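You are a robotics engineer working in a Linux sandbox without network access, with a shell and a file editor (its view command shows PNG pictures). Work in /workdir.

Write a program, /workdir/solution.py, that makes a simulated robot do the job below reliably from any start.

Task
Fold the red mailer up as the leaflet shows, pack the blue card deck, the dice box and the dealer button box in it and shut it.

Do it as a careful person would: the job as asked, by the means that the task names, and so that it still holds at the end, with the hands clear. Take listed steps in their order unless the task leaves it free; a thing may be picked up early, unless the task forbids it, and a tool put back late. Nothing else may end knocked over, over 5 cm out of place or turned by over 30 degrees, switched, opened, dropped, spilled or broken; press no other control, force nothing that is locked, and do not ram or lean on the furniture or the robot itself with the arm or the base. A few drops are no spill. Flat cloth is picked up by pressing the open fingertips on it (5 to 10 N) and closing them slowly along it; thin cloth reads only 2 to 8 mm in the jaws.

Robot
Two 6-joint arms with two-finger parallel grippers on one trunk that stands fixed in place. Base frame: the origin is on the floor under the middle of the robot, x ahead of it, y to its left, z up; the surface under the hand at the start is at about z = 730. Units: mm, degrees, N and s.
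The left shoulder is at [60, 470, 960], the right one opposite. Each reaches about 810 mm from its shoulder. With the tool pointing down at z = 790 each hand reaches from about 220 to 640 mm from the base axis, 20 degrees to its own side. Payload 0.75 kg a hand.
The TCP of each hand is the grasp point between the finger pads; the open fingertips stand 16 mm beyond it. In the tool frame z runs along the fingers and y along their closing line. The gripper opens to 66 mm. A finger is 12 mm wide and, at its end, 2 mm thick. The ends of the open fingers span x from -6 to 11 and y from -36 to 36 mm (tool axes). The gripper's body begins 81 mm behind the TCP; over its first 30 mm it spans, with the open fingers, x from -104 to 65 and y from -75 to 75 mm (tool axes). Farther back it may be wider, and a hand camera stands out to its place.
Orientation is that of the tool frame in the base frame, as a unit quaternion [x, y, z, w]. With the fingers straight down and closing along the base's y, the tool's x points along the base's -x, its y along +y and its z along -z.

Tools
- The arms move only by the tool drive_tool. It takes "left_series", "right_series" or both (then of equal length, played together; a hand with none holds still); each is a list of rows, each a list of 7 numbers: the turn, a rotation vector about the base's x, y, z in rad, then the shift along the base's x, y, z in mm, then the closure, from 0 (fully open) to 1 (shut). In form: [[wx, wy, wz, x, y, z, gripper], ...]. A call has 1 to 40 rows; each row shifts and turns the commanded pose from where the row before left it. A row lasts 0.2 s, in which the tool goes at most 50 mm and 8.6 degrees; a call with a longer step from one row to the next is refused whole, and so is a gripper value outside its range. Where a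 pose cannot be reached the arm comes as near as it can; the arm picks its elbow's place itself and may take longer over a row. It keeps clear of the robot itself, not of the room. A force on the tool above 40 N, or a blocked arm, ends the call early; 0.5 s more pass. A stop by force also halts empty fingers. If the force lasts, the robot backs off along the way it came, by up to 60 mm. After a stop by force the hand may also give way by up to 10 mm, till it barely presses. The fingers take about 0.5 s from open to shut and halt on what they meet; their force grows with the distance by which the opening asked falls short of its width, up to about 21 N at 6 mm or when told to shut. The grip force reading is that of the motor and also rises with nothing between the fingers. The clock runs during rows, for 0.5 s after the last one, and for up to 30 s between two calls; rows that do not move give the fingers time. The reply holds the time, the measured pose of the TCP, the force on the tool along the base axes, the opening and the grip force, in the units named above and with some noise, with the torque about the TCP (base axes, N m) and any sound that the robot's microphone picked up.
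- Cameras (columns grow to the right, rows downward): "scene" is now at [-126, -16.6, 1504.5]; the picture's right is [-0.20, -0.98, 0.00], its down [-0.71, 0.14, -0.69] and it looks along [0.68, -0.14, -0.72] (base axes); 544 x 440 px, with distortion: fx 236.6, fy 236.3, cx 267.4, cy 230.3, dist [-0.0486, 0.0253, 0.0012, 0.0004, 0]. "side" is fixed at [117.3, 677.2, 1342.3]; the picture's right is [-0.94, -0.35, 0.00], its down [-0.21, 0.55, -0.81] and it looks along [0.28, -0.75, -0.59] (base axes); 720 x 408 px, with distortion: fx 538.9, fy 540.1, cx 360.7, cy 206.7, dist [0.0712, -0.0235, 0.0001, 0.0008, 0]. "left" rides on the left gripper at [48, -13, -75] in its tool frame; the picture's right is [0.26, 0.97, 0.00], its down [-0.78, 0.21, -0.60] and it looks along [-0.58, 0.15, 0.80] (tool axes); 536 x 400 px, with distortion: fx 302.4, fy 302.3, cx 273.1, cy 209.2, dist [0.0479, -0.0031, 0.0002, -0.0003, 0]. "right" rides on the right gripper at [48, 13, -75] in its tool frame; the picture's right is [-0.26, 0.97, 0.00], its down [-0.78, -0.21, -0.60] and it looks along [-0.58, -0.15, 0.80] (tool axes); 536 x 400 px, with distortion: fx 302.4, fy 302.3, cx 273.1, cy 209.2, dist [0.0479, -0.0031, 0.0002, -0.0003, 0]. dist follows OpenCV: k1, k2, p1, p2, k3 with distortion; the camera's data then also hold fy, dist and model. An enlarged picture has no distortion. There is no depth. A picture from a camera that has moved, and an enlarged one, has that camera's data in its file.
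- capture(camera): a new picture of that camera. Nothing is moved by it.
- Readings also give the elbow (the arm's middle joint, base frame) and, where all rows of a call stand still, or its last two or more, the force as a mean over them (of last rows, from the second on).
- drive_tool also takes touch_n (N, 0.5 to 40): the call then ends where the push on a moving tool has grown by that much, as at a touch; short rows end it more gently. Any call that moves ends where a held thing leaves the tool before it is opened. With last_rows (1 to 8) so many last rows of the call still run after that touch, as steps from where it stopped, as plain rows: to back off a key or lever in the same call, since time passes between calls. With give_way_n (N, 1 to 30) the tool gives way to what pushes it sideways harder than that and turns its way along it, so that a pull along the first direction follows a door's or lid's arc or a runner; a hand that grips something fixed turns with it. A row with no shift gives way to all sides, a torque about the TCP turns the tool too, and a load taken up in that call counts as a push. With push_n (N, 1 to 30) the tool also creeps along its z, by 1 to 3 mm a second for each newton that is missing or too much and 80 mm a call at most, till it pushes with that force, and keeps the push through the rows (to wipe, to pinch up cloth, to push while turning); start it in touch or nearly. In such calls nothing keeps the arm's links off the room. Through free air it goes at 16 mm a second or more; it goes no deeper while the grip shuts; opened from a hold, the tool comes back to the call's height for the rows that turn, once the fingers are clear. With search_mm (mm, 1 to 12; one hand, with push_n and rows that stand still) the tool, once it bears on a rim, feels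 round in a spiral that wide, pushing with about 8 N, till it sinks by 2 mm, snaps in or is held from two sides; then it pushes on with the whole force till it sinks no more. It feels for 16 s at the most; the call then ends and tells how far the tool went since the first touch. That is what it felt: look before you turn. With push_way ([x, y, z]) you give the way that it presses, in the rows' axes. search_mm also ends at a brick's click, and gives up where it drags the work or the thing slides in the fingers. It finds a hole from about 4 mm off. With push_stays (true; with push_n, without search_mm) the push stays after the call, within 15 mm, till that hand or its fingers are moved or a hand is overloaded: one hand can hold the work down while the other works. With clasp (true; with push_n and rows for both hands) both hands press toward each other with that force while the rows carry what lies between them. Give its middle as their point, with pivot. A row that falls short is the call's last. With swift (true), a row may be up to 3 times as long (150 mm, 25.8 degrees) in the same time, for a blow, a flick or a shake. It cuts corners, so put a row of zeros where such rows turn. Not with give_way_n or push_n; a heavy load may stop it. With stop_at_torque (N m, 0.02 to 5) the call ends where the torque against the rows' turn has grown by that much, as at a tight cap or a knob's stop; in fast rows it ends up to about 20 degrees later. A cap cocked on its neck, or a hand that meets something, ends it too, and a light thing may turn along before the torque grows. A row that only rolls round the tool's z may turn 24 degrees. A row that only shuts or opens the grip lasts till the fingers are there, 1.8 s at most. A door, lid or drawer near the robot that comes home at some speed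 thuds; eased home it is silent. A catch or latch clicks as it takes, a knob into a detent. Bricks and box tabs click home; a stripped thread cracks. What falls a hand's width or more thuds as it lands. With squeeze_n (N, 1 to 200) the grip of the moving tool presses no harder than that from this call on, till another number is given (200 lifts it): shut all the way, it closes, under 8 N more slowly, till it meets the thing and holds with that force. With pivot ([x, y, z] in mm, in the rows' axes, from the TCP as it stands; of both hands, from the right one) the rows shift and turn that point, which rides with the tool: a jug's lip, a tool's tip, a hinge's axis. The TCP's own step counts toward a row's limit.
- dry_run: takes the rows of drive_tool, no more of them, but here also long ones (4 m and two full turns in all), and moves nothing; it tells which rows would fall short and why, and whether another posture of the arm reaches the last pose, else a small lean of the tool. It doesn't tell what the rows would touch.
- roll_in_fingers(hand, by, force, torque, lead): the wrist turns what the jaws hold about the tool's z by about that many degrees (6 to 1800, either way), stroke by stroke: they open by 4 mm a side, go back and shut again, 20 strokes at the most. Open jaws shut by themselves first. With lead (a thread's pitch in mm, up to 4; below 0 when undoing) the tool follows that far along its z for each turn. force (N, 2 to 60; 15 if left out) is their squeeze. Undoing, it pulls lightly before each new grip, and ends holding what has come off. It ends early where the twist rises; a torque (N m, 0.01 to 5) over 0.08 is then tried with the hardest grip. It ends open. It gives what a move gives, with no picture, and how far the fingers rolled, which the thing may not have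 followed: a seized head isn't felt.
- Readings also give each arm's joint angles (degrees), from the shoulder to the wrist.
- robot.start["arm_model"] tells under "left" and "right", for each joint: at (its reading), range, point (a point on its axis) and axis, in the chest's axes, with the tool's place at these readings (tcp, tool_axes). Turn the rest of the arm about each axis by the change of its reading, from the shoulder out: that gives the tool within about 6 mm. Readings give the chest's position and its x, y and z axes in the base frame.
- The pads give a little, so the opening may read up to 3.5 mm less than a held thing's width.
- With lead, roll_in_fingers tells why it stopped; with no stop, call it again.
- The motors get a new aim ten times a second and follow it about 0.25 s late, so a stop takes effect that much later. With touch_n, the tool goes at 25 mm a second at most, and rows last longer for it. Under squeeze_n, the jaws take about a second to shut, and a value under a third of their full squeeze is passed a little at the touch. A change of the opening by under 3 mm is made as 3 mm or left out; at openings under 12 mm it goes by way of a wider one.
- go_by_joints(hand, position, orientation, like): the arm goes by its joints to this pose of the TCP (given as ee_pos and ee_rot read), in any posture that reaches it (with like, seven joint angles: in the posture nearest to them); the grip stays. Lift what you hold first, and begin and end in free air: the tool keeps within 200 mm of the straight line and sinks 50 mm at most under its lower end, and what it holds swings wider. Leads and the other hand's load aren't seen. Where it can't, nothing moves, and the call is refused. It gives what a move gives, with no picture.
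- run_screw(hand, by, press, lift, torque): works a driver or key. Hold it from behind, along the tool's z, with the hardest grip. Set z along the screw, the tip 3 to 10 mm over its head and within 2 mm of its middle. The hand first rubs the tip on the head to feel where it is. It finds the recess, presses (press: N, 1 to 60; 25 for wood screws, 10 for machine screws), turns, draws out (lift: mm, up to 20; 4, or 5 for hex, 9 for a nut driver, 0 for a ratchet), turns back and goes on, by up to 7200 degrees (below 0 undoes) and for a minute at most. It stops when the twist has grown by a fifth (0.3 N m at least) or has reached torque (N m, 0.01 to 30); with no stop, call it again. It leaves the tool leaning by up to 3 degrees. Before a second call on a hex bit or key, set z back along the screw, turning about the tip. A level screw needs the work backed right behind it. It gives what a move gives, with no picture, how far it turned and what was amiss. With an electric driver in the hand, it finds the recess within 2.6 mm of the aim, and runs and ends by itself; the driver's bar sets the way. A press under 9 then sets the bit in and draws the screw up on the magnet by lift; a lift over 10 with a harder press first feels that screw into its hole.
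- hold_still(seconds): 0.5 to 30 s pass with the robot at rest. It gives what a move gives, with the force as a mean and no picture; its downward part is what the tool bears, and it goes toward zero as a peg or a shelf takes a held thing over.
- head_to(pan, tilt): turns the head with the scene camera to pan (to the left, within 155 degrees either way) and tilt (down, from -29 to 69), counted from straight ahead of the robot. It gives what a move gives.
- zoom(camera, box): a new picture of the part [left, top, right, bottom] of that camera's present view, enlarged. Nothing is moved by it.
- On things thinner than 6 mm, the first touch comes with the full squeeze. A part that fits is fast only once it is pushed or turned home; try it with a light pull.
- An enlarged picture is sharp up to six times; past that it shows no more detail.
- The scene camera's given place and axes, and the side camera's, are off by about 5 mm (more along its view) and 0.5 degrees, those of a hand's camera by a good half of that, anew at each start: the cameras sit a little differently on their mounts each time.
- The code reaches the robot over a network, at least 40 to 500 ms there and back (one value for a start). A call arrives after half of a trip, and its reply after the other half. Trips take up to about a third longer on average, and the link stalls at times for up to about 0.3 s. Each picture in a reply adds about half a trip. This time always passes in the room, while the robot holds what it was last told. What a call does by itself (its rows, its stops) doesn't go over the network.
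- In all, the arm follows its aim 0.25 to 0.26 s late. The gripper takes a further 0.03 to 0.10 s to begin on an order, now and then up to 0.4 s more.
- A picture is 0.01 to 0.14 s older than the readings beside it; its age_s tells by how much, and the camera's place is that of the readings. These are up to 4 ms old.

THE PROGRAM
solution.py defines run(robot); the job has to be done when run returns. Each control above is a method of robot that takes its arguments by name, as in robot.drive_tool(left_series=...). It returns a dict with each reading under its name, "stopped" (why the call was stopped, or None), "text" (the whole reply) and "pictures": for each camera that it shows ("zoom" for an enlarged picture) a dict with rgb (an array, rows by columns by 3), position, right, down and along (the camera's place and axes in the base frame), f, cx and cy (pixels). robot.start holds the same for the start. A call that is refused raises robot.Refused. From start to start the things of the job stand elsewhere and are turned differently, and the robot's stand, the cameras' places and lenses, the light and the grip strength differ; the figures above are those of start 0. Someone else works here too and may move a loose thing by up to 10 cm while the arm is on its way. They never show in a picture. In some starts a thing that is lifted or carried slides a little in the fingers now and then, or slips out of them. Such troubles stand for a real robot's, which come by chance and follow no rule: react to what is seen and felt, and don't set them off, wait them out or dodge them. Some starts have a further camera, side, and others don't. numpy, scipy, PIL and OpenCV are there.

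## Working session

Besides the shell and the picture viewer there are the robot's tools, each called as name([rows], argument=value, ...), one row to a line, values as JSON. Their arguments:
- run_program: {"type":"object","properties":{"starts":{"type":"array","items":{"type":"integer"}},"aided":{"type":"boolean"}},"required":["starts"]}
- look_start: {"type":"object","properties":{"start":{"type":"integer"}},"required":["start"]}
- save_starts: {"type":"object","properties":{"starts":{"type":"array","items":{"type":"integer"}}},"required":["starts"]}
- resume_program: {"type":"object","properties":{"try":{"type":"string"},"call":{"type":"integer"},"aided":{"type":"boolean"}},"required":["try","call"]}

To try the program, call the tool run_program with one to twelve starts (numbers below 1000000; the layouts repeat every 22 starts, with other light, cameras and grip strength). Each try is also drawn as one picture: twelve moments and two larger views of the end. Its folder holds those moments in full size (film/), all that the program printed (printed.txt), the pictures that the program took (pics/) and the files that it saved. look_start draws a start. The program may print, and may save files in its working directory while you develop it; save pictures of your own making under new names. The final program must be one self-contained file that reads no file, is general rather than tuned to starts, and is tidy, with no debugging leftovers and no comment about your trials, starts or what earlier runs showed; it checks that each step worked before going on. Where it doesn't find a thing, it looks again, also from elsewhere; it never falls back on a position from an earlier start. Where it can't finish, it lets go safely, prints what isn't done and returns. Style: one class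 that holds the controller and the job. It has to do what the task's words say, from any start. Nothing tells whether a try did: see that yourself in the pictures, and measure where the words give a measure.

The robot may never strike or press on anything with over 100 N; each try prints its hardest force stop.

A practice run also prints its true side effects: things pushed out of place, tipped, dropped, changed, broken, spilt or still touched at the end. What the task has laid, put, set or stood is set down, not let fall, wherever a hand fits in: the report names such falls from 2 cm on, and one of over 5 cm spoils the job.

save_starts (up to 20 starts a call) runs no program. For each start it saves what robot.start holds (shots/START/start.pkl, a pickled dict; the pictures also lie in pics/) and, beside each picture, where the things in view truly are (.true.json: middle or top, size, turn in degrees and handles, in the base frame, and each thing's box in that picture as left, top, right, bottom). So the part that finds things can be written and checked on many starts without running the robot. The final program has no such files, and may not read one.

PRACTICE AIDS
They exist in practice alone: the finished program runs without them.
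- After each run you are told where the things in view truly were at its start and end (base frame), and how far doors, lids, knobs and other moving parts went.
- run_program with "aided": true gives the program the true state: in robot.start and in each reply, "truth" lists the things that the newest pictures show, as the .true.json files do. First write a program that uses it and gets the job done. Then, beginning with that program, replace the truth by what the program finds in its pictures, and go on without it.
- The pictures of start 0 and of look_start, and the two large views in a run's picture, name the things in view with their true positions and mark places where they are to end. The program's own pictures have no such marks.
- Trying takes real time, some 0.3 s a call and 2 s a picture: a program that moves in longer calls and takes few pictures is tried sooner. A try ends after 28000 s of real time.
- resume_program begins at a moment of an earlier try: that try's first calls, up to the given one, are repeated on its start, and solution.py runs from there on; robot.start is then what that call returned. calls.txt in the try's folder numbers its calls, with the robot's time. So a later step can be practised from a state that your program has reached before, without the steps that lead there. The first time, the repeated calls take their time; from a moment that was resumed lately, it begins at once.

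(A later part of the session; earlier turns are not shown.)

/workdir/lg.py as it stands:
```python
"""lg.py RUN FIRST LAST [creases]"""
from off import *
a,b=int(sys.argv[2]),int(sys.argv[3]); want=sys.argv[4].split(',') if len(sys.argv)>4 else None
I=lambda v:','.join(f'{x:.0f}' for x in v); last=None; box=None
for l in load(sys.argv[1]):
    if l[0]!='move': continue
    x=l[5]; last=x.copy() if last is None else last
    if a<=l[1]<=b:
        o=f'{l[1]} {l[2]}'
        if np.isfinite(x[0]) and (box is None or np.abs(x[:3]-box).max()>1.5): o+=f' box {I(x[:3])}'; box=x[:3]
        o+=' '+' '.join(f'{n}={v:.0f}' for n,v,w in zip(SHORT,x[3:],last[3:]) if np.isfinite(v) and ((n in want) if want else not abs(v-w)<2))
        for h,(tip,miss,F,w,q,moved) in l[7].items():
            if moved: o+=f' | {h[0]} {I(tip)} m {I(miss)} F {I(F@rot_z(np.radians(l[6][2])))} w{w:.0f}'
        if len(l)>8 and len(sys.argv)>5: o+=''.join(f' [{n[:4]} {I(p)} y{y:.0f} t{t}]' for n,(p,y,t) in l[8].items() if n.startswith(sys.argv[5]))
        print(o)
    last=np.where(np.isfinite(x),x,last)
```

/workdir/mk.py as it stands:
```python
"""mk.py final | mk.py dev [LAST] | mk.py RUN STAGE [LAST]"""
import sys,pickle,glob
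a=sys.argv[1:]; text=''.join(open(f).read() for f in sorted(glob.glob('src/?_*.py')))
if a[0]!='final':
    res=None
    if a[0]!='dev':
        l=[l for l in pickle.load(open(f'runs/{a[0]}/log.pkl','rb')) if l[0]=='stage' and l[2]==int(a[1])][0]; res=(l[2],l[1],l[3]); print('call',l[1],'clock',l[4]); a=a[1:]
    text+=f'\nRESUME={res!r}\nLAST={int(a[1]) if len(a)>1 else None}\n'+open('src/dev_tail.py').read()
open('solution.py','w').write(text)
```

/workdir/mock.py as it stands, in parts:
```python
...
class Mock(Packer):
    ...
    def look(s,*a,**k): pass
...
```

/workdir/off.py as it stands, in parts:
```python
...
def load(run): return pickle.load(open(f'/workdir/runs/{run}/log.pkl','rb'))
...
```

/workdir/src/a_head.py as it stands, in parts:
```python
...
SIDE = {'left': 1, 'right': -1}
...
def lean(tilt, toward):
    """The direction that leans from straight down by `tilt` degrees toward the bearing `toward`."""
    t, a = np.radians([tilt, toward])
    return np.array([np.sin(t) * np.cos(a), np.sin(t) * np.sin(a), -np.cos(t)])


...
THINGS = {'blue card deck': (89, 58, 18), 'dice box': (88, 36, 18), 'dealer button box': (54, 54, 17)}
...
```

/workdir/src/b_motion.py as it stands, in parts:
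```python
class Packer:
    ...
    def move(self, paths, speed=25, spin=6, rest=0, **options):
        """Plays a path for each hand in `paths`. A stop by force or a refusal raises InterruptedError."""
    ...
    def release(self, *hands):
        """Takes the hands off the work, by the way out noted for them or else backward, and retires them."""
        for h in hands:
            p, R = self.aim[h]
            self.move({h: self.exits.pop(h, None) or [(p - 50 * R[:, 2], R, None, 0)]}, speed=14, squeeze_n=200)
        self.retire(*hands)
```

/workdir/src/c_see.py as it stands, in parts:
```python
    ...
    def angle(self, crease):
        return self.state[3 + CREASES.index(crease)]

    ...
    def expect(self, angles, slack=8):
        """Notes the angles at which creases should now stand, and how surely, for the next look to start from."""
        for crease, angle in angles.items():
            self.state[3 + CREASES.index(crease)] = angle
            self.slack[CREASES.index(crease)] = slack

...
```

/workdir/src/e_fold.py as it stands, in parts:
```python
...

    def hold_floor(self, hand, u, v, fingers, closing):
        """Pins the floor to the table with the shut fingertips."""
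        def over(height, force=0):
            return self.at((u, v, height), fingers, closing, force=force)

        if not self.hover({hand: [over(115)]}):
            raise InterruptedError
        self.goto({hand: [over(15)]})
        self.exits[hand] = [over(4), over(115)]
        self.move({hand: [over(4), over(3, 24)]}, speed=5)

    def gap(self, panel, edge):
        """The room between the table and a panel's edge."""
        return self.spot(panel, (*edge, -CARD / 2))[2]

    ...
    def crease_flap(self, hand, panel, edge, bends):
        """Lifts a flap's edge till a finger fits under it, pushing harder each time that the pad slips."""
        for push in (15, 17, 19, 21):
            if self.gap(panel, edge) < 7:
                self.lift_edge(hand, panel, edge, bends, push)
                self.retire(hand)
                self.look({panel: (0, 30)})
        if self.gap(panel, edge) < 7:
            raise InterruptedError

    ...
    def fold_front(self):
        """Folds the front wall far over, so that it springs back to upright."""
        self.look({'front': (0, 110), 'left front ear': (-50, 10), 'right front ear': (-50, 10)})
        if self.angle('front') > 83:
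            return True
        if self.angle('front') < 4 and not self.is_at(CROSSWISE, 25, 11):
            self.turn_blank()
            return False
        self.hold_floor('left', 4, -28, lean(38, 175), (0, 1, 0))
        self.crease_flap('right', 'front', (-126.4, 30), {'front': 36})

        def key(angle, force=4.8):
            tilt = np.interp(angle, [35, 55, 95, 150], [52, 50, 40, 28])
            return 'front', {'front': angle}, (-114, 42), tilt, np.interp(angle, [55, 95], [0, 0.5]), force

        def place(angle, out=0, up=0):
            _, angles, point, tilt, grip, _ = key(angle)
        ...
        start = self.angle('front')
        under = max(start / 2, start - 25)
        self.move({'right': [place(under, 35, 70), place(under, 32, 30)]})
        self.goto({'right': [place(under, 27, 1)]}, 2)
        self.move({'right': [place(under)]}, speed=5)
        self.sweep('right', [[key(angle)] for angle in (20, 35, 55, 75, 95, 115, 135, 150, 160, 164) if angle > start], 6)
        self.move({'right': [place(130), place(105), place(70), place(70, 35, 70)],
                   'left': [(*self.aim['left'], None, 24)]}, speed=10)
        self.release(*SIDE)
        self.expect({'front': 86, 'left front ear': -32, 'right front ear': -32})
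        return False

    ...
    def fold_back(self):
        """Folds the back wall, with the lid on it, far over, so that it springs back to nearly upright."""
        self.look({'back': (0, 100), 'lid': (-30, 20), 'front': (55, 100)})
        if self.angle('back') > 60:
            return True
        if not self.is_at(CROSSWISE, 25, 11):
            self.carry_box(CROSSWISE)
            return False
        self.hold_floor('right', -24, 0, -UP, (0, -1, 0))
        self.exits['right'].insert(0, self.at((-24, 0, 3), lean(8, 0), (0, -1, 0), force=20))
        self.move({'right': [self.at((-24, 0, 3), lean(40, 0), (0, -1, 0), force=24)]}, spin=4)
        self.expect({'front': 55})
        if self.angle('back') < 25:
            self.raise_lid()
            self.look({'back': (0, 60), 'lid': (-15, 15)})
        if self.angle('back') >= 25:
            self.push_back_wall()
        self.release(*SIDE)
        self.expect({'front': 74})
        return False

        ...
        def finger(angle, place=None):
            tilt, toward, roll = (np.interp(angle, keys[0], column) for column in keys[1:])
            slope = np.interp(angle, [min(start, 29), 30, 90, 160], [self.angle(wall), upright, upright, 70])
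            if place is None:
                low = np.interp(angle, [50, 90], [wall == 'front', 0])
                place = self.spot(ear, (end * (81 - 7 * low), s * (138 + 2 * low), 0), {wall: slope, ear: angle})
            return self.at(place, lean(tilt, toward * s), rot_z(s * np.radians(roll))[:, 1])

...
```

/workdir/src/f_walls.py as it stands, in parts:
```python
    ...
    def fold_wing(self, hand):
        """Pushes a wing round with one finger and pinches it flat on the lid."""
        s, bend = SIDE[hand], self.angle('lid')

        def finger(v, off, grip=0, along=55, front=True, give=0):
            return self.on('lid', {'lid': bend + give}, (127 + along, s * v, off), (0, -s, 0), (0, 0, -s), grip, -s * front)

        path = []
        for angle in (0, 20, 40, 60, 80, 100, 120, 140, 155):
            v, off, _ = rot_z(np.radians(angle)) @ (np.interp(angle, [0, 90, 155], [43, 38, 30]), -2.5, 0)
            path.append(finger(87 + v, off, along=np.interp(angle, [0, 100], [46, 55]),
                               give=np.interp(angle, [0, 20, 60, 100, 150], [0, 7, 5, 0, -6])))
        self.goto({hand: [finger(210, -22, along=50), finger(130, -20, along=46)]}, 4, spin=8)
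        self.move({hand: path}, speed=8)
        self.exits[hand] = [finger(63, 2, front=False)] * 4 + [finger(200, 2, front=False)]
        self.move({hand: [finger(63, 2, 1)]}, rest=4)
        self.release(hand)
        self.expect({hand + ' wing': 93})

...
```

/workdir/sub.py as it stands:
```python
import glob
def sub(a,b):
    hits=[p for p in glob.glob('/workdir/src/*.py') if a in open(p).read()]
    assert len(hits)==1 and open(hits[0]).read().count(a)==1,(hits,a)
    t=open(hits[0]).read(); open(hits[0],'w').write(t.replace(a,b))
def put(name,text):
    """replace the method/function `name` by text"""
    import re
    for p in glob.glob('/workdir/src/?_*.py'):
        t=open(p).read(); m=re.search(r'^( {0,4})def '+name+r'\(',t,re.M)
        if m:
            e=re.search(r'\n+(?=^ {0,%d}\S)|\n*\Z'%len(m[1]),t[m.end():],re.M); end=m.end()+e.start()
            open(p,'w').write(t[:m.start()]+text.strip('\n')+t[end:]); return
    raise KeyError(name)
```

```bash
cd /workdir && python - <<'E'
from sub import *
sub("""along=np.interp(angle, [0, 100], [46, 55]),
                               give=np.interp(angle, [0, 20, 60, 100, 150], [0, 7, 5, 0, -6])))""",
"""along=np.interp(angle, [0, 40, 100], [41, 43, 55]),
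                               give=np.interp(angle, [0, 20, 40, 70, 100, 150], [0, 12, 16, 11, 3, -6])))""")
sub("[finger(210, -22, along=50), finger(130, -20, along=46)]","[finger(210, -22, along=50), finger(130, -20, along=41)]")
sub("""    def hold_floor(self, hand, u, v, fingers, closing):""","""    def hold_floor(self, hand, u, v, fingers, closing, press=24):""")
sub("self.move({hand: [over(4), over(3, 24)]}, speed=5)","self.move({hand: [over(4), over(3, press)]}, speed=5)")
sub("self.hold_floor('left', 4, -28, lean(38, 175), (0, 1, 0))","self.hold_floor('left', 4, -28, lean(38, 175), (0, 1, 0), 20)")
E
for r in 063_start19 063_start5 063_start6 059_start12; do echo $r; awk '/== 6/,/== 7/' runs/$r/say.txt | sed -e 's/ look / /' -e 's/\[ */[/g' -e 's/  */ /g' | cut -c1-150; done; for r in 063_start16; do awk '/== 10/,/== 11/' runs/$r/say.txt | sed -e 's/ look / /' -e 's/\[ */[/g' -e 's/  */ /g' | cut -c1-200; done; awk '/== 11/,/== 12/' runs/063_start17/say.txt | cut -c1-120;  awk '/== 11/,/== 12/' runs/063_start18/say.txt | cut -c1-120
```

```text
063_start19
== 6 the back wall call 142 real 350
 143 t283 fold_back [0.93] [356.4 -20.8 94.1] err [3.4 -1.8 -0.9] F=85 B=1 LFE=-34 RFE=-32
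 145 t289 hover [0.91] [356.7 -20.8 94.2] err [3.7 -1.8 -0.8] F=85 B=1 LFE=-33 RFE=-32
 156 t316 crease_flap [0.96] [357.6 -28.7 94.2] err [3.6 -1.7 -0.8] F=53(-3) B=1 LFE=-6 RFE=-32(-25)
 163 t334 crease_flap [0.95] [358.3 -29.7 93.8] err [3.3 -1.7 -0.2] F=53(-3) B=1 TK=20 LFE=-6 RFE=-32(-25)
 171 t353 fold_back [0.87] [359.2 -28.8 93.6] err [4.2 -0.8 -0.4] F=52(-4) B=34 TK=24 LFE=-6 RFE=-32(-25)
 182 t383 fold_back [0.86] [361. -30.4 93.9] err [6. -2.4 -0.1] F=70 B=67 LID=-12 TK=24 LFE=-16 LBE=-8 RFE=-17 RBE=-10
== 7 turning the mailer back call 182 real 464
063_start5
== 6 the back wall call 144 real 351
 145 t293 fold_back [0.94] [351.2 -19.3 94. ] err [-6.8 1.7 0. ] F=86 LFE=-34 LW=1 RFE=-32
 147 t300 hover [0.94] [351.8 -19.1 94.1] err [-6.2 1.9 0.1] F=86 LFE=-34 LW=1 RFE=-32
 159 t329 crease_flap [1.0] [352.8 -24.9 94.2] err [-7.2 1.1 0.2] F=53 TK=-1 LFE=-6 LW=1 RFE=-32(-24)
 166 t347 crease_flap [0.99] [353.1 -25.3 93.9] err [-7.9 1.7 -0.1] F=53(-3) TK=18 LFE=-6 LW=1 RFE=-32(-24)
 175 t369 fold_back [0.87] [354.1 -24.4 93.6] err [-6.9 2.6 -0.4] F=52(-4) B=34 TK=22 LFE=-7 LW=1 RFE=-32(-24)
 186 t400 fold_back [0.85] [355.9 -26.5 94. ] err [-4.1 0.5 -0. ] F=71 B=67 LID=-11 TK=22 LFE=-16 LBE=-7 RFE=-18 RBE=-8
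== 7 turning the mailer back call 186 real 476
063_start6
== 6 the back wall call 111 real 301
 112 t263 fold_back [0.98] [357.3 -13.3 82.9] err [-1.7 3.7 -0.1] F=88 LFE=-35 RFE=-34
 114 t271 hover [0.99] [357.5 -13.4 82.9] err [-1.5 3.6 -0.1] F=88 LFE=-35 RFE=-35
 124 t302 crease_flap [1.0] [355.4 -22. 82. ] err [-2.6 4. 0. ] F=60 TK=-1 LFE=-9 RFE=-35(-26)
 131 t321 crease_flap [1.0] [355.7 -22.8 81.8] err [-2.3 4.2 -0.2] F=60 TK=19 LFE=-7 RFE=-35(-26)
 139 t343 fold_back [0.93] [356.4 -22. 81.6] err [-1.6 4. -0.4] F=58 B=35 TK=22 LFE=-8 RFE=-35(-26)
 150 t377 fold_back [0.88] [357.3 -23.5 81.9] err [-0.7 2.5 -0.1] F=73 B=69 LID=-11 TK=21 LFE=-18 LBE=-5 RFE=-19 RBE=-6
== 7 turning the mailer back call 150 real 432
059_start12
== 6 the back wall call 149 real 221
 150 t303 fold_back [0.93] [354.3 -12.1 82.3] err [-2.7 -1.1 0.3] F=84 B=2 LID=-1 LFE=-31 LW=2 RFE=-29
 152 t310 hover [0.94] [354.5 -12.1 82.3] err [-2.5 -1.1 0.3] F=84 B=2 LID=-1 LFE=-31 LW=2 RFE=-29
 163 t340 crease_flap [0.99] [352.7 -18.9 81.7] err [-2.3 -0.9 -0.3] F=58 B=2 TK=2 LFE=-7 LW=2 RFE=-29(-21)
 171 t360 fold_back [0.99] [352.8 -20.8 81.4] err [-3.2 -0.8 -0.6] F=58 B=2 LID=-2 TK=5 LFE=-8 LW=2 RFE=-29(-20)
 175 t371 fold_back [0.98] [352.8 -20.8 81.7] err [-3.2 -1.8 -0.3] F=70 B=3(+3) LID=-2 TK=5 LFE=-16 LW=2 RFE=-15
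 177 t377 hover [0.96] [353.7 -20.5 81.7] err [-2.3 -1.5 -0.3] F=70 B=2 TK=4 LFE=-16 LW=2 RFE=-16
 187 t406 fold_back [0.99] [353. -22.2 81. ] err [-3. -1.2 0. ] F=49 B=2 LID=-2 TK=4 LFE=-4 LW=2 RFE=-4
 191 t418 fold_back [0.96] [352.7 -22.4 81.1] err [-3.3 -1.4 0.1] F=68 B=3(+3) LID=-2 TK=5 LFE=-14 LW=2 RFE=-13
 193 t424 hover [0.95] [353.7 -22. 81.1] err [-2.3 -1. 0.1] F=68 B=2 LID=-1 TK=5 LFE=-14 LW=2 RFE=-14
 203 t454 fold_back [0.9] [354.9 -20.8 80.5] err [-1.1 0.2 -0.5] F=45(-5) B=37 TK=6 LFE=-6 LW=2 RFE=-3(+3)
 214 t485 fold_back [0.86] [356.7 -23.1 81. ] err [0.7 -2.1 0. ] F=68 B=69 LID=-9 TK=8 LFE=-15 LBE=-6 LW=2 RFE=-16 RBE=-7
== 7 turning the mailer back call 214 real 326
== 10 the left wall call 249 real 637
 250 t592 roll_side [0.97] [380.1 -1.6 -0.1] err [0.1 -4.6 -1.1] F=89 B=89 LID=-11 TK=18 LFE=89 LBE=77 RFE=90 RBE=90 RO=90 RT=87(-7) RI=93(+7)
 252 t598 hover [0.97] [380.1 -1.6 -0.1] err [0.1 -4.6 -1.1] F=89 B=89 LID=-11 TK=18 LFE=89 LBE=75 RFE=90 RBE=90 RO=90 RT=87(-7) RI=93(+7)
 259 t610 roll_side [0.97] [360.2 0.1 -0.1] err [0.2 -4.9 -0.1] F=90 B=89 LID=-11 TK=18 LFE=89 LBE=77 RFE=90 RBE=90 RO=90 RT=87(-7) RI=93(+7)
 261 t614 hover [0.96] [360.2 0.4 -0.1] err [0.2 -4.6 -0.1] F=90 B=89 LID=-11 TK=18 LFE=89 LBE=77 RFE=90 RBE=90 RO=90 RT=87(-7) RI=93(+7)
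 274 t648 crease_flap [0.97] [362.2 -0.2 -1.1] err [0.2 -4.2 -1.1] F=90 B=89 LID=-11 TK=18 LFE=89 LBE=77 LI=10 RFE=90 RBE=90 RO=90 RT=87(-7) RI=93(+7)
 281 t663 roll_side [0.89] [362.3 -0. -1.1] err [0.3 -4. -1.1] F=90 B=89 LID=-17(-6) TK=22 LFE=89 LBE=81 LO=37 LT=4 LI=16 RFE=90 RBE=90 RO=90 RT=87(-7) RI=93(+7)
 !! 291 latch_side 1318 ['heard: click, click']
 301 t709 roll_side [0.92] [363.4 -1.2 -1.1] err [-0.6 -4.2 -1.1] F=90 B=89 LID=-12 TK=19 LFE=90 LBE=90 LO=90 LT=87(-4) LI=93(+4) RFE=90 RBE=90 RO=90 RT=87(-6) RI=93(+7)
== 11 packing the blue card deck call 301 real 723
== 11 packing the blue card deck call 307 real 725
 308 t755 look pack [0.94] [379.1  -0.8   2.1] err [ 2.1 -0.8  0.1] F=89 B=89 LID=-13 TK=10 LFE=90 LBE=90 LO=90 LT=87(-8
309 in box blue card deck None (array([170.3, 394.9,   9. ]), 90.0, 0)
 311 t761 look hover [0.94] [378.9  -0.7   2.1] err [ 1.9 -0.7  0.1] F=89 B=89 LID=-13 TK=10 LFE=90 LBE=90 LO=90 LT=87(-
 318 t774 look pack [0.93] [362.4  -0.    0.1] err [ 2.4 -1.   0.1] F=90 B=89 LID=-12 TK=9 LFE=90 LBE=90 LO=90 LT=87(-8)
319 in box blue card deck None (array([173.3, 399.7,   9. ]), 90.0, 0)
320 found blue card deck [538. 400.   0.] ([535.0, 400.0, 739.0], 90.0, 0)
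 333 t797 look bring_in [0.94] [362.3  -0.    0.1] err [ 2.3 -1.   0.1] F=90 B=89 LID=-12 TK=10 LFE=90 LBE=90 LO=90 LT=8
337 ahead 2.0
 344 t818 look pack [0.9] [362.4  -0.2   0.2] err [ 2.4 -1.2  0.2] F=90 B=89 LID=-12 TK=9 LFE=90 LBE=90 LO=90 LT=87(-8) 
345 in box blue card deck [ 0.1 -1.  -0.2] (array([-2.4, 27.2, 12. ]), 90.0, 0)
== 12 packing the dice box call 345 real 766
== 11 packing the blue card deck call 358 real 788
 359 t905 look pack [0.95] [364.2  -2.4  -0. ] err [ 1.2 -1.4 -0. ] F=89 B=89 LID=-9 TK=15 LFE=90 LBE=90 LW=1 LO=90 LT=8
360 in box blue card deck None (array([174.6, 403.5,   9. ]), 89.0, 0)
361 found blue card deck [537. 401.  -1.] ([539.0, 401.0, 739.0], 89.0, 0)
 369 t922 look pack [0.94] [364.   -2.4   0. ] err [ 1.  -1.4  0. ] F=89 B=89 LID=-9 TK=15 LFE=90 LBE=90 LW=1 LO=90 LT=8
370 in box blue card deck None (array([135.2, 441.3,   9. ]), 89.0, 0)
371 found blue card deck [497. 439.  -1.] ([499.0, 439.0, 739.0], 89.0, 0)
 382 t944 look bring_in [0.94] [364.   -2.4   0. ] err [ 1.  -1.4  0. ] F=89 B=89 LID=-9 TK=15 LFE=90 LBE=90 LW=1 LO=90 
386 ahead 0.0
 392 t965 look pack [0.91] [366.4  -3.3   0.1] err [ 0.4 -1.3  0.1] F=89 B=89 LID=-9 TK=15 LFE=90 LBE=90 LO=90 LT=87(-7)
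393 in box blue card deck [ 0.  -3.  -0.1] (array([-0.3, 26.3, 12. ]), 90.0, 0)
== 12 packing the dice box call 393 real 830
```

```bash
cd /workdir && python lg.py 063_start19 144 163 | cut -c1-110; python lg.py 063_start1 152 164 | cut -c1-110; python - <<'E'
from off import *
# sudden moves of things or mailer between consecutive logged truths
for d in sorted(glob.glob('runs/063_start*')+glob.glob('runs/059_start*')):
    last={}; out=[]
    for l in load(d[5:]):
        if l[0]=='view' and l[6]:
            for t in l[6]:
                if t['name'] in THINGS or t['name']=='red mailer':
                    p=np.array(t['centre'][:2]); n=t['name']
                    if n in last and 22<np.linalg.norm(p-last[n][0])<105 and l[1]-last[n][1]<5: out.append(f'{n[:4]} {last[n][1]}-{l[1]} {np.linalg.norm(p-last[n][0]):.0f}')
                    last[n]=p,l[1]
    print(d[5:],out)
E
```

```text
144 hold_floor box 353,-19,95  | r -24,2,117 m 0,2,2 F -11,8,-0 w0
146 hold_floor  | r -23,-3,17 m 1,-3,2 F 2,-0,4 w0
147 hold_floor  | r -23,0,14 m 1,0,-1 F -1,0,3 w0
148 hold_floor  | r -26,-0,1 m -2,-1,-2 F -0,1,25 w0
149 fold_back box 354,-27,95 F=56 LFE=-7 RFE=-7 | r -27,0,3 m -3,-0,-0 F -0,-2,20 w0
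150 lift_edge  | l 278,0,36 m 1,0,-3 F -1,-2,3 w66
151 lift_edge  | l 278,0,13 m 0,0,0 F -2,0,4 w66
152 lift_edge  | l 263,4,2 m -7,3,-3 F 10,4,6 w66
153 lift_edge  | l 240,5,30 m -16,5,-5 F 7,5,3 w66
154 lift_edge  | l 287,-1,87 m 0,-1,-0 F -5,-6,-2 w66
155 retire  | l 424,25,184 m -0,-0,0 F -3,-5,-1 w66
157 lift_edge  | l 277,1,38 m -0,1,-1 F -1,-2,3 w66
158 lift_edge  | l 278,0,13 m 0,0,1 F 1,-1,4 w66
159 lift_edge  | l 270,1,1 m 1,1,-3 F 17,2,8 w66
160 lift_edge TK=52 | l 251,-2,30 m -6,-1,-5 F 15,3,7 w66
161 lift_edge TK=22 | l 286,-2,87 m -1,-2,1 F -5,-6,-3 w66
162 retire  | l 430,24,185 m -1,-2,1 F -3,-5,-0 w66
152 lift_edge box 356,-22,83  | l 278,1,11 m 1,1,-1 F 4,5,3 w66
153 lift_edge  | l 276,-2,12 m -1,-2,-0 F 2,1,-4 w66
154 lift_edge  | l 276,1,12 m -1,1,-1 F -4,-7,-5 w66
155 lift_edge  | l 265,5,3 m -4,4,-2 F 9,1,6 w66
156 lift_edge TK=5 | l 239,7,31 m -18,7,-5 F 6,5,4 w66
157 lift_edge  | l 290,0,88 m 3,0,1 F -5,-7,-2 w66
158 retire  | l 408,98,184 m 1,1,-0 F -2,-7,-0 w66
160 raise_lid  | l 303,-0,58 m 1,-0,-1 F 0,5,4 w66
161 raise_lid  | l 299,-1,30 m 2,-1,-1 F 2,6,5 w66
162 raise_lid  | l 296,-1,31 m -1,-1,0 F -0,6,1 w66
163 raise_lid TK=8 | l 265,1,29 m 1,1,0 F 1,6,4 w66
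164 sweep B=26 LID=12 | l 219,1,152 m 1,1,0 F 1,-0,-8 w66 | r -17,0,4 m 2,2,1 F -1,1,20 w0
059_start0 ['deal 409-411 70']
059_start12 []
059_start14 []
059_start15 []
059_start2 ['blue 315-317 54', 'blue 317-320 39']
059_start3 ['blue 43-47 72']
059_start7 []
059_start9 []
063_start1 []
063_start16 []
063_start17 []
063_start18 ['blue 363-366 55']
063_start19 []
063_start4 ['blue 43-45 67']
063_start5 []
063_start6 []
```

```bash
cd /workdir && python - <<'E'
from sub import *
sub("""        self.expect({'front': 55})
        if self.angle('back') < 25:""","""        self.expect({'front': 55, 'left front ear': -7, 'right front ear': -7})
        self.look()
        if self.angle('back') < 25:""")
sub("""        for push in (15, 17, 19, 21):
            if self.gap(panel, edge) < 7:""","""        for push, enough in ((15, 9), (17, 9), (19, 8), (21, 7)):
            if self.gap(panel, edge) < enough:""")
sub("""        self.release(*SIDE)
        self.expect({'front': 74})""","""        self.release(*SIDE)
        self.expect({'front': 72, 'left front ear': -16, 'right front ear': -16})""")
E
python mk.py dev; grep -h 'crease_flap' runs/063_start*/say.txt | grep -o -e ' [LR]I=[0-9]* ' -e '\] F=[0-9] \|\] F=[12][0-9] ' | sort | uniq -c | sort -k2 | tr '\n' ' '; python mock.py 0 5 15 2>&1 | tail -15
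```

```text
      2  LI=1        4  LI=10        1  LI=11        1  LI=7        2  LI=8        2 ] F=10        2 ] F=11        2 ] F=12    carry:888 l[52,24,121,-39,27,86] l:q5=19
== 12 packing the dice box [358.   0.   0.] t 736
  grasp:863 r[9,35,107,-11,18,19] r:q5=18
  grasp:867 r[9,35,107,-11,18,19] r:q5=18
  grasp:868 r[9,33,107,-10,20,18] r:q5=19
  carry:888 r[52,24,121,-39,27,86] r:q5=19
== 13 packing the dealer button box [358.   0.   0.] t 767
  pick:876 r[-5,26,114,6,19,-10] r:q5=19
  grasp:862 r[-5,31,108,5,20,-9] r:q5=19
  grasp:863 r[-5,35,107,6,17,-10] r:q5=17
  grasp:867 r[-5,35,107,6,17,-10] r:q5=17
  grasp:868 r[-5,32,108,5,19,-10] r:q5=18
  carry:888 r[52,24,121,-39,27,86] r:q5=15
== 14 the wings and the tuck flap [358.   0.   0.] t 800
== end [358.   0.   0.] t 909
```

```bash
cd /workdir && python - <<'E'
from sub import *
sub("""        for push, enough in ((15, 9), (17, 9), (19, 8), (21, 7)):
            if self.gap(panel, edge) < enough:""","""        for push in (15, 17, 19, 21):
            if self.gap(panel, edge) < (11 if panel == 'tuck' else 7):""")
E
python mk.py dev
```

```text
(no output)
```

run_program(starts=[30,32,33,35,26,40,22,34,24,25], aided=true)

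```text
start 30: the program ran to its end; ended at 1131 s after 453 calls; force stops 0; side effects: none; picture: runs/064_start30/film.png
truly, at the start (base frame, mm): red mailer middle [313.0, 26.0, 731.0], turned -75.0 degrees; blue card deck middle [434.0, 261.0, 739.0], turned 104.0 degrees; red mailer inside top [317.0, 27.0, 733.0], turned -75.0 degrees; dice box middle [487.0, -166.0, 739.0], turned 102.0 degrees; dealer button box middle [425.0, -296.0, 738.0], turned -20.0 degrees; red mailer right wall top middle [357.0, -138.0, 731.0], turned to 0.0 degrees (shut 90.0, open 0.0); red mailer right inner wall middle [366.0, -173.0, 731.0], turned to 0.0 degrees (shut 90.0, open 0.0); red mailer right outer wall middle [347.0, -102.0, 731.0], turned to -0.0 degrees (shut 90.0, open 0.0); red mailer right back ear middle [433.0, -68.0, 731.0], turned to 0.0 degrees (shut 90.0, open 0.0); red mailer right front ear middle [256.0, -114.0, 731.0], turned to -0.0 degrees (shut 90.0, open 0.0); red mailer back wall middle [404.0, 50.0, 731.0], turned to -0.0 degrees (shut 90.0, open 0.0); red mailer left back ear middle [371.0, 167.0, 731.0], turned to 0.0 degrees (shut 90.0, open 0.0); red mailer left outer wall middle [280.0, 155.0, 731.0], turned to -0.0 degrees (shut 90.0, open 0.0); red mailer right lid wing middle [521.0, -35.0, 731.0], turned to 0.0 degrees (shut 90.0, open 0.0); red mailer left wall top middle [270.0, 191.0, 731.0], turned to 0.0 degrees (shut 90.0, open 0.0); red mailer left lid wing middle [464.0, 182.0, 731.0], turned to 0.0 degrees (shut 90.0, open 0.0)
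truly, at the end (base frame, mm): red mailer middle [370.0, -16.0, 731.0], turned -94.0 degrees; blue card deck middle [375.0, 10.0, 742.0], turned 85.0 degrees; red mailer inside top [374.0, -16.0, 733.0], turned -94.0 degrees; dice box middle [363.0, -55.0, 742.0], turned 175.0 degrees; dealer button box middle [372.0, 12.0, 759.0], turned -5.0 degrees; red mailer right wall top middle [363.0, -111.0, 800.0], turned to 88.4 degrees (shut 90.0, open 0.0); red mailer right outer wall middle [363.0, -114.0, 766.0], turned to 89.6 degrees (shut 90.0, open 0.0); red mailer right front ear middle [330.0, -108.0, 765.0], turned to 89.5 degrees (shut 90.0, open 0.0); red mailer right inner wall middle [363.0, -107.0, 766.0], turned to 91.0 degrees (shut 90.0, open 0.0); red mailer right back ear middle [395.0, -113.0, 764.0], turned to 89.5 degrees (shut 90.0, open 0.0); red mailer left wall top middle [377.0, 79.0, 799.0], turned to 92.9 degrees (shut 90.0, open 0.0); red mailer right lid wing middle [365.0, -98.0, 772.0], turned to 100.1 degrees (shut 90.0, open 0.0); red mailer left front ear middle [344.0, 81.0, 765.0], turned to 89.5 degrees (shut 90.0, open 0.0); red mailer left outer wall middle [377.0, 82.0, 766.0], turned to 89.6 degrees (shut 90.0, open 0.0); red mailer left inner wall middle [376.0, 75.0, 766.0], turned to 86.5 degrees (shut 90.0, open 0.0); red mailer left lid wing middle [377.0, 70.0, 772.0], turned to 92.3 degrees (shut 90.0, open 0.0)
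truly, parts that move: red mailer right wall top turns from 90 (shut) to 0 (open) degrees: 0 at the start, -0.9 to 98.7 on the way, 88.4 at the end; red mailer right inner wall turns from 90 (shut) to 0 (open) degrees: 0 at the start, -0.5 to 110.3 on the way, 91 at the end; red mailer right outer wall turns from 90 (shut) to 0 (open) degrees: -0 at the start, -0 to 90.4 on the way, 89.6 at the end; red mailer right back ear turns from 90 (shut) to 0 (open) degrees: 0 at the start, -20.4 to 159.6 on the way, 89.5 at the end; red mailer right front ear turns from 90 (shut) to 0 (open) degrees: -0 at the start, -67.9 to 167.4 on the way, 89.5 at the end; red mailer back wall turns from 90 (shut) to 0 (open) degrees: -0 at the start, -0.1 to 144.8 on the way, 91.1 at the end; red mailer left back ear turns from 90 (shut) to 0 (open) degrees: 0 at the start, -20.4 to 160.1 on the way, 89.5 at the end; red mailer left outer wall turns from 90 (shut) to 0 (open) degrees: -0 at the start, -0.1 to 90.4 on the way, 89.6 at the end

start 32: the program ran to its end; ended at 1109 s after 483 calls; force stops 1, the hardest at 40 N; side effects: none; picture: runs/064_start32/film.png
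truly, at the start (base frame, mm): red mailer middle [291.0, -114.0, 731.0], turned -97.0 degrees; blue card deck middle [513.0, 92.0, 739.0], turned 106.0 degrees; red mailer inside top [295.0, -115.0, 733.0], turned -97.0 degrees; dice box middle [549.0, -316.0, 739.0], turned -57.0 degrees; dealer button box middle [404.0, -350.0, 738.0], turned -47.0 degrees; red mailer right back ear middle [366.0, -246.0, 731.0], turned to 0.0 degrees (shut 90.0, open 0.0); red mailer left outer wall middle [307.0, 17.0, 731.0], turned to -0.0 degrees (shut 90.0, open 0.0); red mailer left back ear middle [397.0, -5.0, 731.0], turned to 0.0 degrees (shut 90.0, open 0.0); red mailer left wall top middle [312.0, 54.0, 731.0], turned to 0.0 degrees (shut 90.0, open 0.0); red mailer right wall top middle [269.0, -283.0, 731.0], turned to 0.0 degrees (shut 90.0, open 0.0); red mailer right inner wall middle [265.0, -319.0, 731.0], turned to 0.0 degrees (shut 90.0, open 0.0); red mailer right outer wall middle [274.0, -246.0, 731.0], turned to -0.0 degrees (shut 90.0, open 0.0); red mailer left inner wall middle [317.0, 91.0, 731.0], turned to 0.0 degrees (shut 90.0, open 0.0); red mailer right lid wing middle [460.0, -249.0, 731.0], turned to 0.0 degrees (shut 90.0, open 0.0); red mailer left front ear middle [215.0, 18.0, 731.0], turned to -0.0 degrees (shut 90.0, open 0.0); red mailer back wall middle [383.0, -126.0, 731.0], turned to -0.0 degrees (shut 90.0, open 0.0)
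truly, at the end (base frame, mm): red mailer middle [371.0, -2.0, 731.0], turned -93.0 degrees; blue card deck middle [369.0, 26.0, 742.0], turned 87.0 degrees; red mailer inside top [375.0, -2.0, 733.0], turned -93.0 degrees; dice box middle [370.0, -42.0, 742.0], turned -3.0 degrees; dealer button box middle [374.0, 26.0, 759.0], turned -94.0 degrees; red mailer right wall top middle [365.0, -97.0, 800.0], turned to 85.8 degrees (shut 90.0, open 0.0); red mailer right outer wall middle [365.0, -100.0, 766.0], turned to 89.6 degrees (shut 90.0, open 0.0); red mailer right front ear middle [332.0, -95.0, 765.0], turned to 89.5 degrees (shut 90.0, open 0.0); red mailer left wall top middle [377.0, 93.0, 799.0], turned to 93.7 degrees (shut 90.0, open 0.0); red mailer right inner wall middle [366.0, -93.0, 767.0], turned to 93.6 degrees (shut 90.0, open 0.0); red mailer left front ear middle [344.0, 95.0, 765.0], turned to 89.5 degrees (shut 90.0, open 0.0); red mailer right back ear middle [397.0, -99.0, 764.0], turned to 89.5 degrees (shut 90.0, open 0.0); red mailer right lid wing middle [367.0, -85.0, 772.0], turned to 99.6 degrees (shut 90.0, open 0.0); red mailer left outer wall middle [377.0, 96.0, 766.0], turned to 89.6 degrees (shut 90.0, open 0.0); red mailer left inner wall middle [377.0, 89.0, 766.0], turned to 85.7 degrees (shut 90.0, open 0.0); red mailer left lid wing middle [377.0, 84.0, 772.0], turned to 91.8 degrees (shut 90.0, open 0.0)
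truly, parts that move: red mailer right back ear turns from 90 (shut) to 0 (open) degrees: 0 at the start, -19.6 to 156.5 on the way, 89.5 at the end; red mailer left outer wall turns from 90 (shut) to 0 (open) degrees: -0 at the start, -0.1 to 90.4 on the way, 89.6 at the end; red mailer left back ear turns from 90 (shut) to 0 (open) degrees: 0 at the start, -19.6 to 159.4 on the way, 89.5 at the end; red mailer left wall top turns from 90 (shut) to 0 (open) degrees: 0 at the start, -0.6 to 99.9 on the way, 93.7 at the end; red mailer right wall top turns from 90 (shut) to 0 (open) degrees: 0 at the start, -1.2 to 98.5 on the way, 85.8 at the end; red mailer right inner wall turns from 90 (shut) to 0 (open) degrees: 0 at the start, -0.1 to 111.7 on the way, 93.6 at the end; red mailer right outer wall turns from 90 (shut) to 0 (open) degrees: -0 at the start, -0.1 to 90.4 on the way, 89.6 at the end; red mailer left inner wall turns from 90 (shut) to 0 (open) degrees: 0 at the start, -0.2 to 106.9 on the way, 85.7 at the end

start 33: the program ran to its end; ended at 1101 s after 450 calls; force stops 2, the hardest at 40 N; side effects: none; picture: runs/064_start33/film.png
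truly, at the start (base frame, mm): red mailer middle [279.0, -91.0, 731.0], turned -113.0 degrees; blue card deck middle [435.0, 173.0, 739.0], turned 160.0 degrees; red mailer inside top [282.0, -92.0, 733.0], turned -113.0 degrees; dice box middle [400.0, -391.0, 739.0], turned 131.0 degrees; dealer button box middle [581.0, -332.0, 738.0], turned -90.0 degrees; red mailer left outer wall middle [330.0, 32.0, 731.0], turned to -0.0 degrees (shut 90.0, open 0.0); red mailer right lid wing middle [406.0, -266.0, 731.0], turned to 0.0 degrees (shut 90.0, open 0.0); red mailer left front ear middle [241.0, 57.0, 731.0], turned to -0.0 degrees (shut 90.0, open 0.0); red mailer left wall top middle [344.0, 66.0, 731.0], turned to 0.0 degrees (shut 90.0, open 0.0); red mailer right back ear middle [316.0, -238.0, 731.0], turned to 0.0 degrees (shut 90.0, open 0.0); red mailer left inner wall middle [358.0, 100.0, 731.0], turned to 0.0 degrees (shut 90.0, open 0.0); red mailer front wall middle [193.0, -55.0, 731.0], turned to 0.0 degrees (shut 90.0, open 0.0); red mailer left back ear middle [410.0, -14.0, 731.0], turned to 0.0 degrees (shut 90.0, open 0.0); red mailer right inner wall middle [199.0, -281.0, 731.0], turned to 0.0 degrees (shut 90.0, open 0.0); red mailer right outer wall middle [227.0, -213.0, 731.0], turned to -0.0 degrees (shut 90.0, open 0.0); red mailer lid middle [449.0, -162.0, 731.0], turned to -0.0 degrees (shut 90.0, open 0.0)
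truly, at the end (base frame, mm): red mailer middle [393.0, -4.0, 731.0], turned -101.0 degrees; blue card deck middle [402.0, 27.0, 742.0], turned 78.0 degrees; red mailer inside top [397.0, -4.0, 733.0], turned -101.0 degrees; dice box middle [391.0, -45.0, 742.0], turned 168.0 degrees; dealer button box middle [398.0, 23.0, 759.0], turned -102.0 degrees; red mailer right wall top middle [374.0, -97.0, 800.0], turned to 85.3 degrees (shut 90.0, open 0.0); red mailer right outer wall middle [374.0, -100.0, 766.0], turned to 89.6 degrees (shut 90.0, open 0.0); red mailer right front ear middle [342.0, -90.0, 765.0], turned to 89.5 degrees (shut 90.0, open 0.0); red mailer right back ear middle [406.0, -103.0, 764.0], turned to 89.5 degrees (shut 90.0, open 0.0); red mailer right inner wall middle [375.0, -93.0, 767.0], turned to 94.1 degrees (shut 90.0, open 0.0); red mailer right lid wing middle [378.0, -85.0, 772.0], turned to 98.9 degrees (shut 90.0, open 0.0); red mailer left front ear middle [380.0, 96.0, 765.0], turned to 89.5 degrees (shut 90.0, open 0.0); red mailer left wall top middle [412.0, 90.0, 800.0], turned to 82.7 degrees (shut 90.0, open 0.0); red mailer left outer wall middle [413.0, 93.0, 766.0], turned to 89.6 degrees (shut 90.0, open 0.0); red mailer left inner wall middle [411.0, 86.0, 767.0], turned to 96.6 degrees (shut 90.0, open 0.0); red mailer left lid wing middle [411.0, 80.0, 772.0], turned to 92.3 degrees (shut 90.0, open 0.0)
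truly, parts that move: red mailer left outer wall turns from 90 (shut) to 0 (open) degrees: -0 at the start, -0.1 to 90.4 on the way, 89.6 at the end; red mailer right lid wing turns from 90 (shut) to 0 (open) degrees: 0 at the start, 0 to 172 on the way, 98.9 at the end; red mailer left front ear turns from 90 (shut) to 0 (open) degrees: -0 at the start, -76.7 to 163.6 on the way, 89.5 at the end; red mailer left wall top turns from 90 (shut) to 0 (open) degrees: 0 at the start, -1.1 to 99.9 on the way, 82.7 at the end; red mailer right back ear turns from 90 (shut) to 0 (open) degrees: 0 at the start, -22.2 to 159.4 on the way, 89.5 at the end; red mailer left inner wall turns from 90 (shut) to 0 (open) degrees: 0 at the start, -0.1 to 110.7 on the way, 96.6 at the end; red mailer front wall turns from 90 (shut) to 0 (open) degrees: 0 at the start, 0 to 161.1 on the way, 89.2 at the end; red mailer left back ear turns from 90 (shut) to 0 (open) degrees: 0 at the start, -22.2 to 155.1 on the way, 89.5 at the end

start 35: the program ran to its end; ended at 1053 s after 465 calls; force stops 0; side effects: none; picture: runs/064_start35/film.png
truly, at the start (base frame, mm): red mailer middle [256.0, 11.0, 731.0], turned -75.0 degrees; blue card deck middle [526.0, 313.0, 739.0], turned 139.0 degrees; red mailer inside top [260.0, 12.0, 733.0], turned -75.0 degrees; dice box middle [535.0, -213.0, 739.0], turned 64.0 degrees; dealer button box middle [489.0, -314.0, 738.0], turned 135.0 degrees; red mailer right inner wall middle [309.0, -189.0, 731.0], turned to 0.0 degrees (shut 90.0, open 0.0); red mailer right wall top middle [299.0, -154.0, 731.0], turned to 0.0 degrees (shut 90.0, open 0.0); red mailer right outer wall middle [290.0, -118.0, 731.0],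 turned to -0.0 degrees (shut 90.0, open 0.0); red mailer left back ear middle [314.0, 151.0, 731.0], turned to 0.0 degrees (shut 90.0, open 0.0); red mailer back wall middle [346.0, 34.0, 731.0], turned to -0.0 degrees (shut 90.0, open 0.0); red mailer right back ear middle [376.0, -83.0, 731.0], turned to 0.0 degrees (shut 90.0, open 0.0); red mailer left lid wing middle [406.0, 166.0, 731.0], turned to 0.0 degrees (shut 90.0, open 0.0); red mailer lid middle [435.0, 57.0, 731.0], turned to -0.0 degrees (shut 90.0, open 0.0); red mailer left outer wall middle [223.0, 139.0, 731.0], turned to -0.0 degrees (shut 90.0, open 0.0); red mailer right front ear middle [198.0, -130.0, 731.0], turned to -0.0 degrees (shut 90.0, open 0.0); red mailer left wall top middle [213.0, 175.0, 731.0], turned to 0.0 degrees (shut 90.0, open 0.0)
truly, at the end (base frame, mm): red mailer middle [389.0, -9.0, 731.0], turned -94.0 degrees; blue card deck middle [396.0, 20.0, 742.0], turned 87.0 degrees; red mailer inside top [393.0, -9.0, 733.0], turned -94.0 degrees; dice box middle [394.0, -47.0, 742.0], turned -5.0 degrees; dealer button box middle [396.0, 20.0, 759.0], turned 176.0 degrees; red mailer right wall top middle [383.0, -104.0, 799.0], turned to 92.5 degrees (shut 90.0, open 0.0); red mailer right front ear middle [350.0, -101.0, 765.0], turned to 89.5 degrees (shut 90.0, open 0.0); red mailer right outer wall middle [382.0, -107.0, 766.0], turned to 89.6 degrees (shut 90.0, open 0.0); red mailer right inner wall middle [383.0, -100.0, 766.0], turned to 86.9 degrees (shut 90.0, open 0.0); red mailer left wall top middle [396.0, 86.0, 799.0], turned to 93.7 degrees (shut 90.0, open 0.0); red mailer right back ear middle [415.0, -106.0, 764.0], turned to 89.5 degrees (shut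 90.0, open 0.0); red mailer right lid wing middle [385.0, -92.0, 772.0], turned to 99.1 degrees (shut 90.0, open 0.0); red mailer left front ear middle [363.0, 88.0, 765.0], turned to 89.5 degrees (shut 90.0, open 0.0); red mailer left outer wall middle [397.0, 90.0, 766.0], turned to 89.6 degrees (shut 90.0, open 0.0); red mailer left inner wall middle [396.0, 82.0, 766.0], turned to 85.7 degrees (shut 90.0, open 0.0); red mailer left lid wing middle [397.0, 77.0, 772.0], turned to 91.8 degrees (shut 90.0, open 0.0)
truly, parts that move: red mailer right inner wall turns from 90 (shut) to 0 (open) degrees: 0 at the start, -0.1 to 111.2 on the way, 86.9 at the end; red mailer right wall top turns from 90 (shut) to 0 (open) degrees: 0 at the start, -1 to 97.9 on the way, 92.5 at the end; red mailer right outer wall turns from 90 (shut) to 0 (open) degrees: -0 at the start, -0.1 to 90.3 on the way, 89.6 at the end; red mailer left back ear turns from 90 (shut) to 0 (open) degrees: 0 at the start, -18.1 to 158.9 on the way, 89.5 at the end; red mailer back wall turns from 90 (shut) to 0 (open) degrees: -0 at the start, -0.1 to 143.8 on the way, 91.1 at the end; red mailer right back ear turns from 90 (shut) to 0 (open) degrees: 0 at the start, -18.1 to 157.7 on the way, 89.5 at the end; red mailer left lid wing turns from 90 (shut) to 0 (open) degrees: 0 at the start, 0 to 172 on the way, 91.8 at the end; red mailer lid turns from 90 (shut) to 0 (open) degrees: -0 at the start, -30.8 to 91.2 on the way, 91.2 at the end

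start 26: the program ran to its end; ended at 1095 s after 455 calls; force stops 0; side effects: none; picture: runs/064_start26/film.png
truly, at the start (base frame, mm): red mailer middle [273.0, -51.0, 731.0], turned -110.0 degrees; blue card deck middle [570.0, 262.0, 739.0], turned -48.0 degrees; red mailer inside top [277.0, -52.0, 733.0], turned -110.0 degrees; dice box middle [559.0, -289.0, 739.0], turned 116.0 degrees; dealer button box middle [305.0, -308.0, 738.0], turned 23.0 degrees; red mailer left outer wall middle [319.0, 74.0, 731.0], turned to -0.0 degrees (shut 90.0, open 0.0); red mailer left wall top middle [331.0, 109.0, 731.0], turned to 0.0 degrees (shut 90.0, open 0.0); red mailer left back ear middle [401.0, 32.0, 731.0], turned to 0.0 degrees (shut 90.0, open 0.0); red mailer left inner wall middle [344.0, 143.0, 731.0], turned to 0.0 degrees (shut 90.0, open 0.0); red mailer left front ear middle [229.0, 95.0, 731.0], turned to -0.0 degrees (shut 90.0, open 0.0); red mailer back wall middle [361.0, -83.0, 731.0], turned to -0.0 degrees (shut 90.0, open 0.0); red mailer left lid wing middle [485.0, -8.0, 731.0], turned to 0.0 degrees (shut 90.0, open 0.0); red mailer front wall middle [186.0, -19.0, 731.0], turned to 0.0 degrees (shut 90.0, open 0.0); red mailer right lid wing middle [408.0, -220.0, 731.0], turned to 0.0 degrees (shut 90.0, open 0.0); red mailer lid middle [447.0, -114.0, 731.0], turned to -0.0 degrees (shut 90.0, open 0.0); red mailer right back ear middle [318.0, -196.0, 731.0], turned to 0.0 degrees (shut 90.0, open 0.0)
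truly, at the end (base frame, mm): red mailer middle [355.0, -1.0, 731.0], turned -93.0 degrees; blue card deck middle [359.0, 25.0, 742.0], turned -92.0 degrees; red mailer inside top [359.0, -1.0, 733.0], turned -93.0 degrees; dice box middle [353.0, -43.0, 742.0], turned 177.0 degrees; dealer button box middle [360.0, 26.0, 759.0], turned -3.0 degrees; red mailer right wall top middle [350.0, -96.0, 799.0], turned to 92.5 degrees (shut 90.0, open 0.0); red mailer left wall top middle [360.0, 94.0, 799.0], turned to 93.7 degrees (shut 90.0, open 0.0); red mailer right outer wall middle [350.0, -99.0, 766.0], turned to 89.6 degrees (shut 90.0, open 0.0); red mailer right front ear middle [317.0, -94.0, 765.0], turned to 89.5 degrees (shut 90.0, open 0.0); red mailer left front ear middle [327.0, 96.0, 765.0], turned to 89.5 degrees (shut 90.0, open 0.0); red mailer left outer wall middle [360.0, 98.0, 766.0], turned to 89.6 degrees (shut 90.0, open 0.0); red mailer right inner wall middle [351.0, -92.0, 766.0], turned to 86.9 degrees (shut 90.0, open 0.0); red mailer right back ear middle [382.0, -97.0, 764.0], turned to 89.5 degrees (shut 90.0, open 0.0); red mailer left inner wall middle [360.0, 90.0, 766.0], turned to 85.7 degrees (shut 90.0, open 0.0); red mailer right lid wing middle [352.0, -83.0, 772.0], turned to 99.9 degrees (shut 90.0, open 0.0); red mailer left lid wing middle [360.0, 85.0, 772.0], turned to 92.1 degrees (shut 90.0, open 0.0)
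truly, parts that move: red mailer left outer wall turns from 90 (shut) to 0 (open) degrees: -0 at the start, -0.1 to 90.4 on the way, 89.6 at the end; red mailer left wall top turns from 90 (shut) to 0 (open) degrees: 0 at the start, -1.2 to 99.8 on the way, 93.7 at the end; red mailer left back ear turns from 90 (shut) to 0 (open) degrees: 0 at the start, -22.8 to 161.1 on the way, 89.5 at the end; red mailer left inner wall turns from 90 (shut) to 0 (open) degrees: 0 at the start, -0.1 to 110.8 on the way, 85.7 at the end; red mailer left front ear turns from 90 (shut) to 0 (open) degrees: -0 at the start, -66.1 to 166.9 on the way, 89.5 at the end; red mailer back wall turns from 90 (shut) to 0 (open) degrees: -0 at the start, -0.1 to 145.7 on the way, 91.1 at the end; red mailer left lid wing turns from 90 (shut) to 0 (open) degrees: 0 at the start, 0 to 172 on the way, 92.1 at the end; red mailer front wall turns from 90 (shut) to 0 (open) degrees: 0 at the start, 0 to 157.6 on the way, 89.2 at the end

start 40: the program ran to its end; ended at 1199 s after 478 calls; force stops 0; side effects: none; picture: runs/064_start40/film.png
truly, at the start (base frame, mm): red mailer middle [291.0, -24.0, 731.0], turned -99.0 degrees; blue card deck middle [513.0, 262.0, 739.0], turned 125.0 degrees; red mailer inside top [294.0, -25.0, 733.0], turned -99.0 degrees; dice box middle [578.0, -252.0, 739.0], turned -34.0 degrees; dealer button box middle [402.0, -305.0, 738.0], turned -48.0 degrees; red mailer right lid wing middle [455.0, -165.0, 731.0], turned to 0.0 degrees (shut 90.0, open 0.0); red mailer right back ear middle [361.0, -159.0, 731.0], turned to 0.0 degrees (shut 90.0, open 0.0); red mailer left outer wall middle [312.0, 107.0, 731.0], turned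 to -0.0 degrees (shut 90.0, open 0.0); red mailer left back ear middle [401.0, 81.0, 731.0], turned to 0.0 degrees (shut 90.0, open 0.0); red mailer left wall top middle [318.0, 144.0, 731.0], turned to 0.0 degrees (shut 90.0, open 0.0); red mailer left inner wall middle [324.0, 180.0, 731.0], turned to 0.0 degrees (shut 90.0, open 0.0); red mailer right wall top middle [263.0, -192.0, 731.0], turned to 0.0 degrees (shut 90.0, open 0.0); red mailer right inner wall middle [257.0, -228.0, 731.0], turned to 0.0 degrees (shut 90.0, open 0.0); red mailer right outer wall middle [269.0, -155.0, 731.0], turned to -0.0 degrees (shut 90.0, open 0.0); red mailer back wall middle [382.0, -39.0, 731.0], turned to -0.0 degrees (shut 90.0, open 0.0); red mailer left front ear middle [220.0, 110.0, 731.0], turned to -0.0 degrees (shut 90.0, open 0.0)
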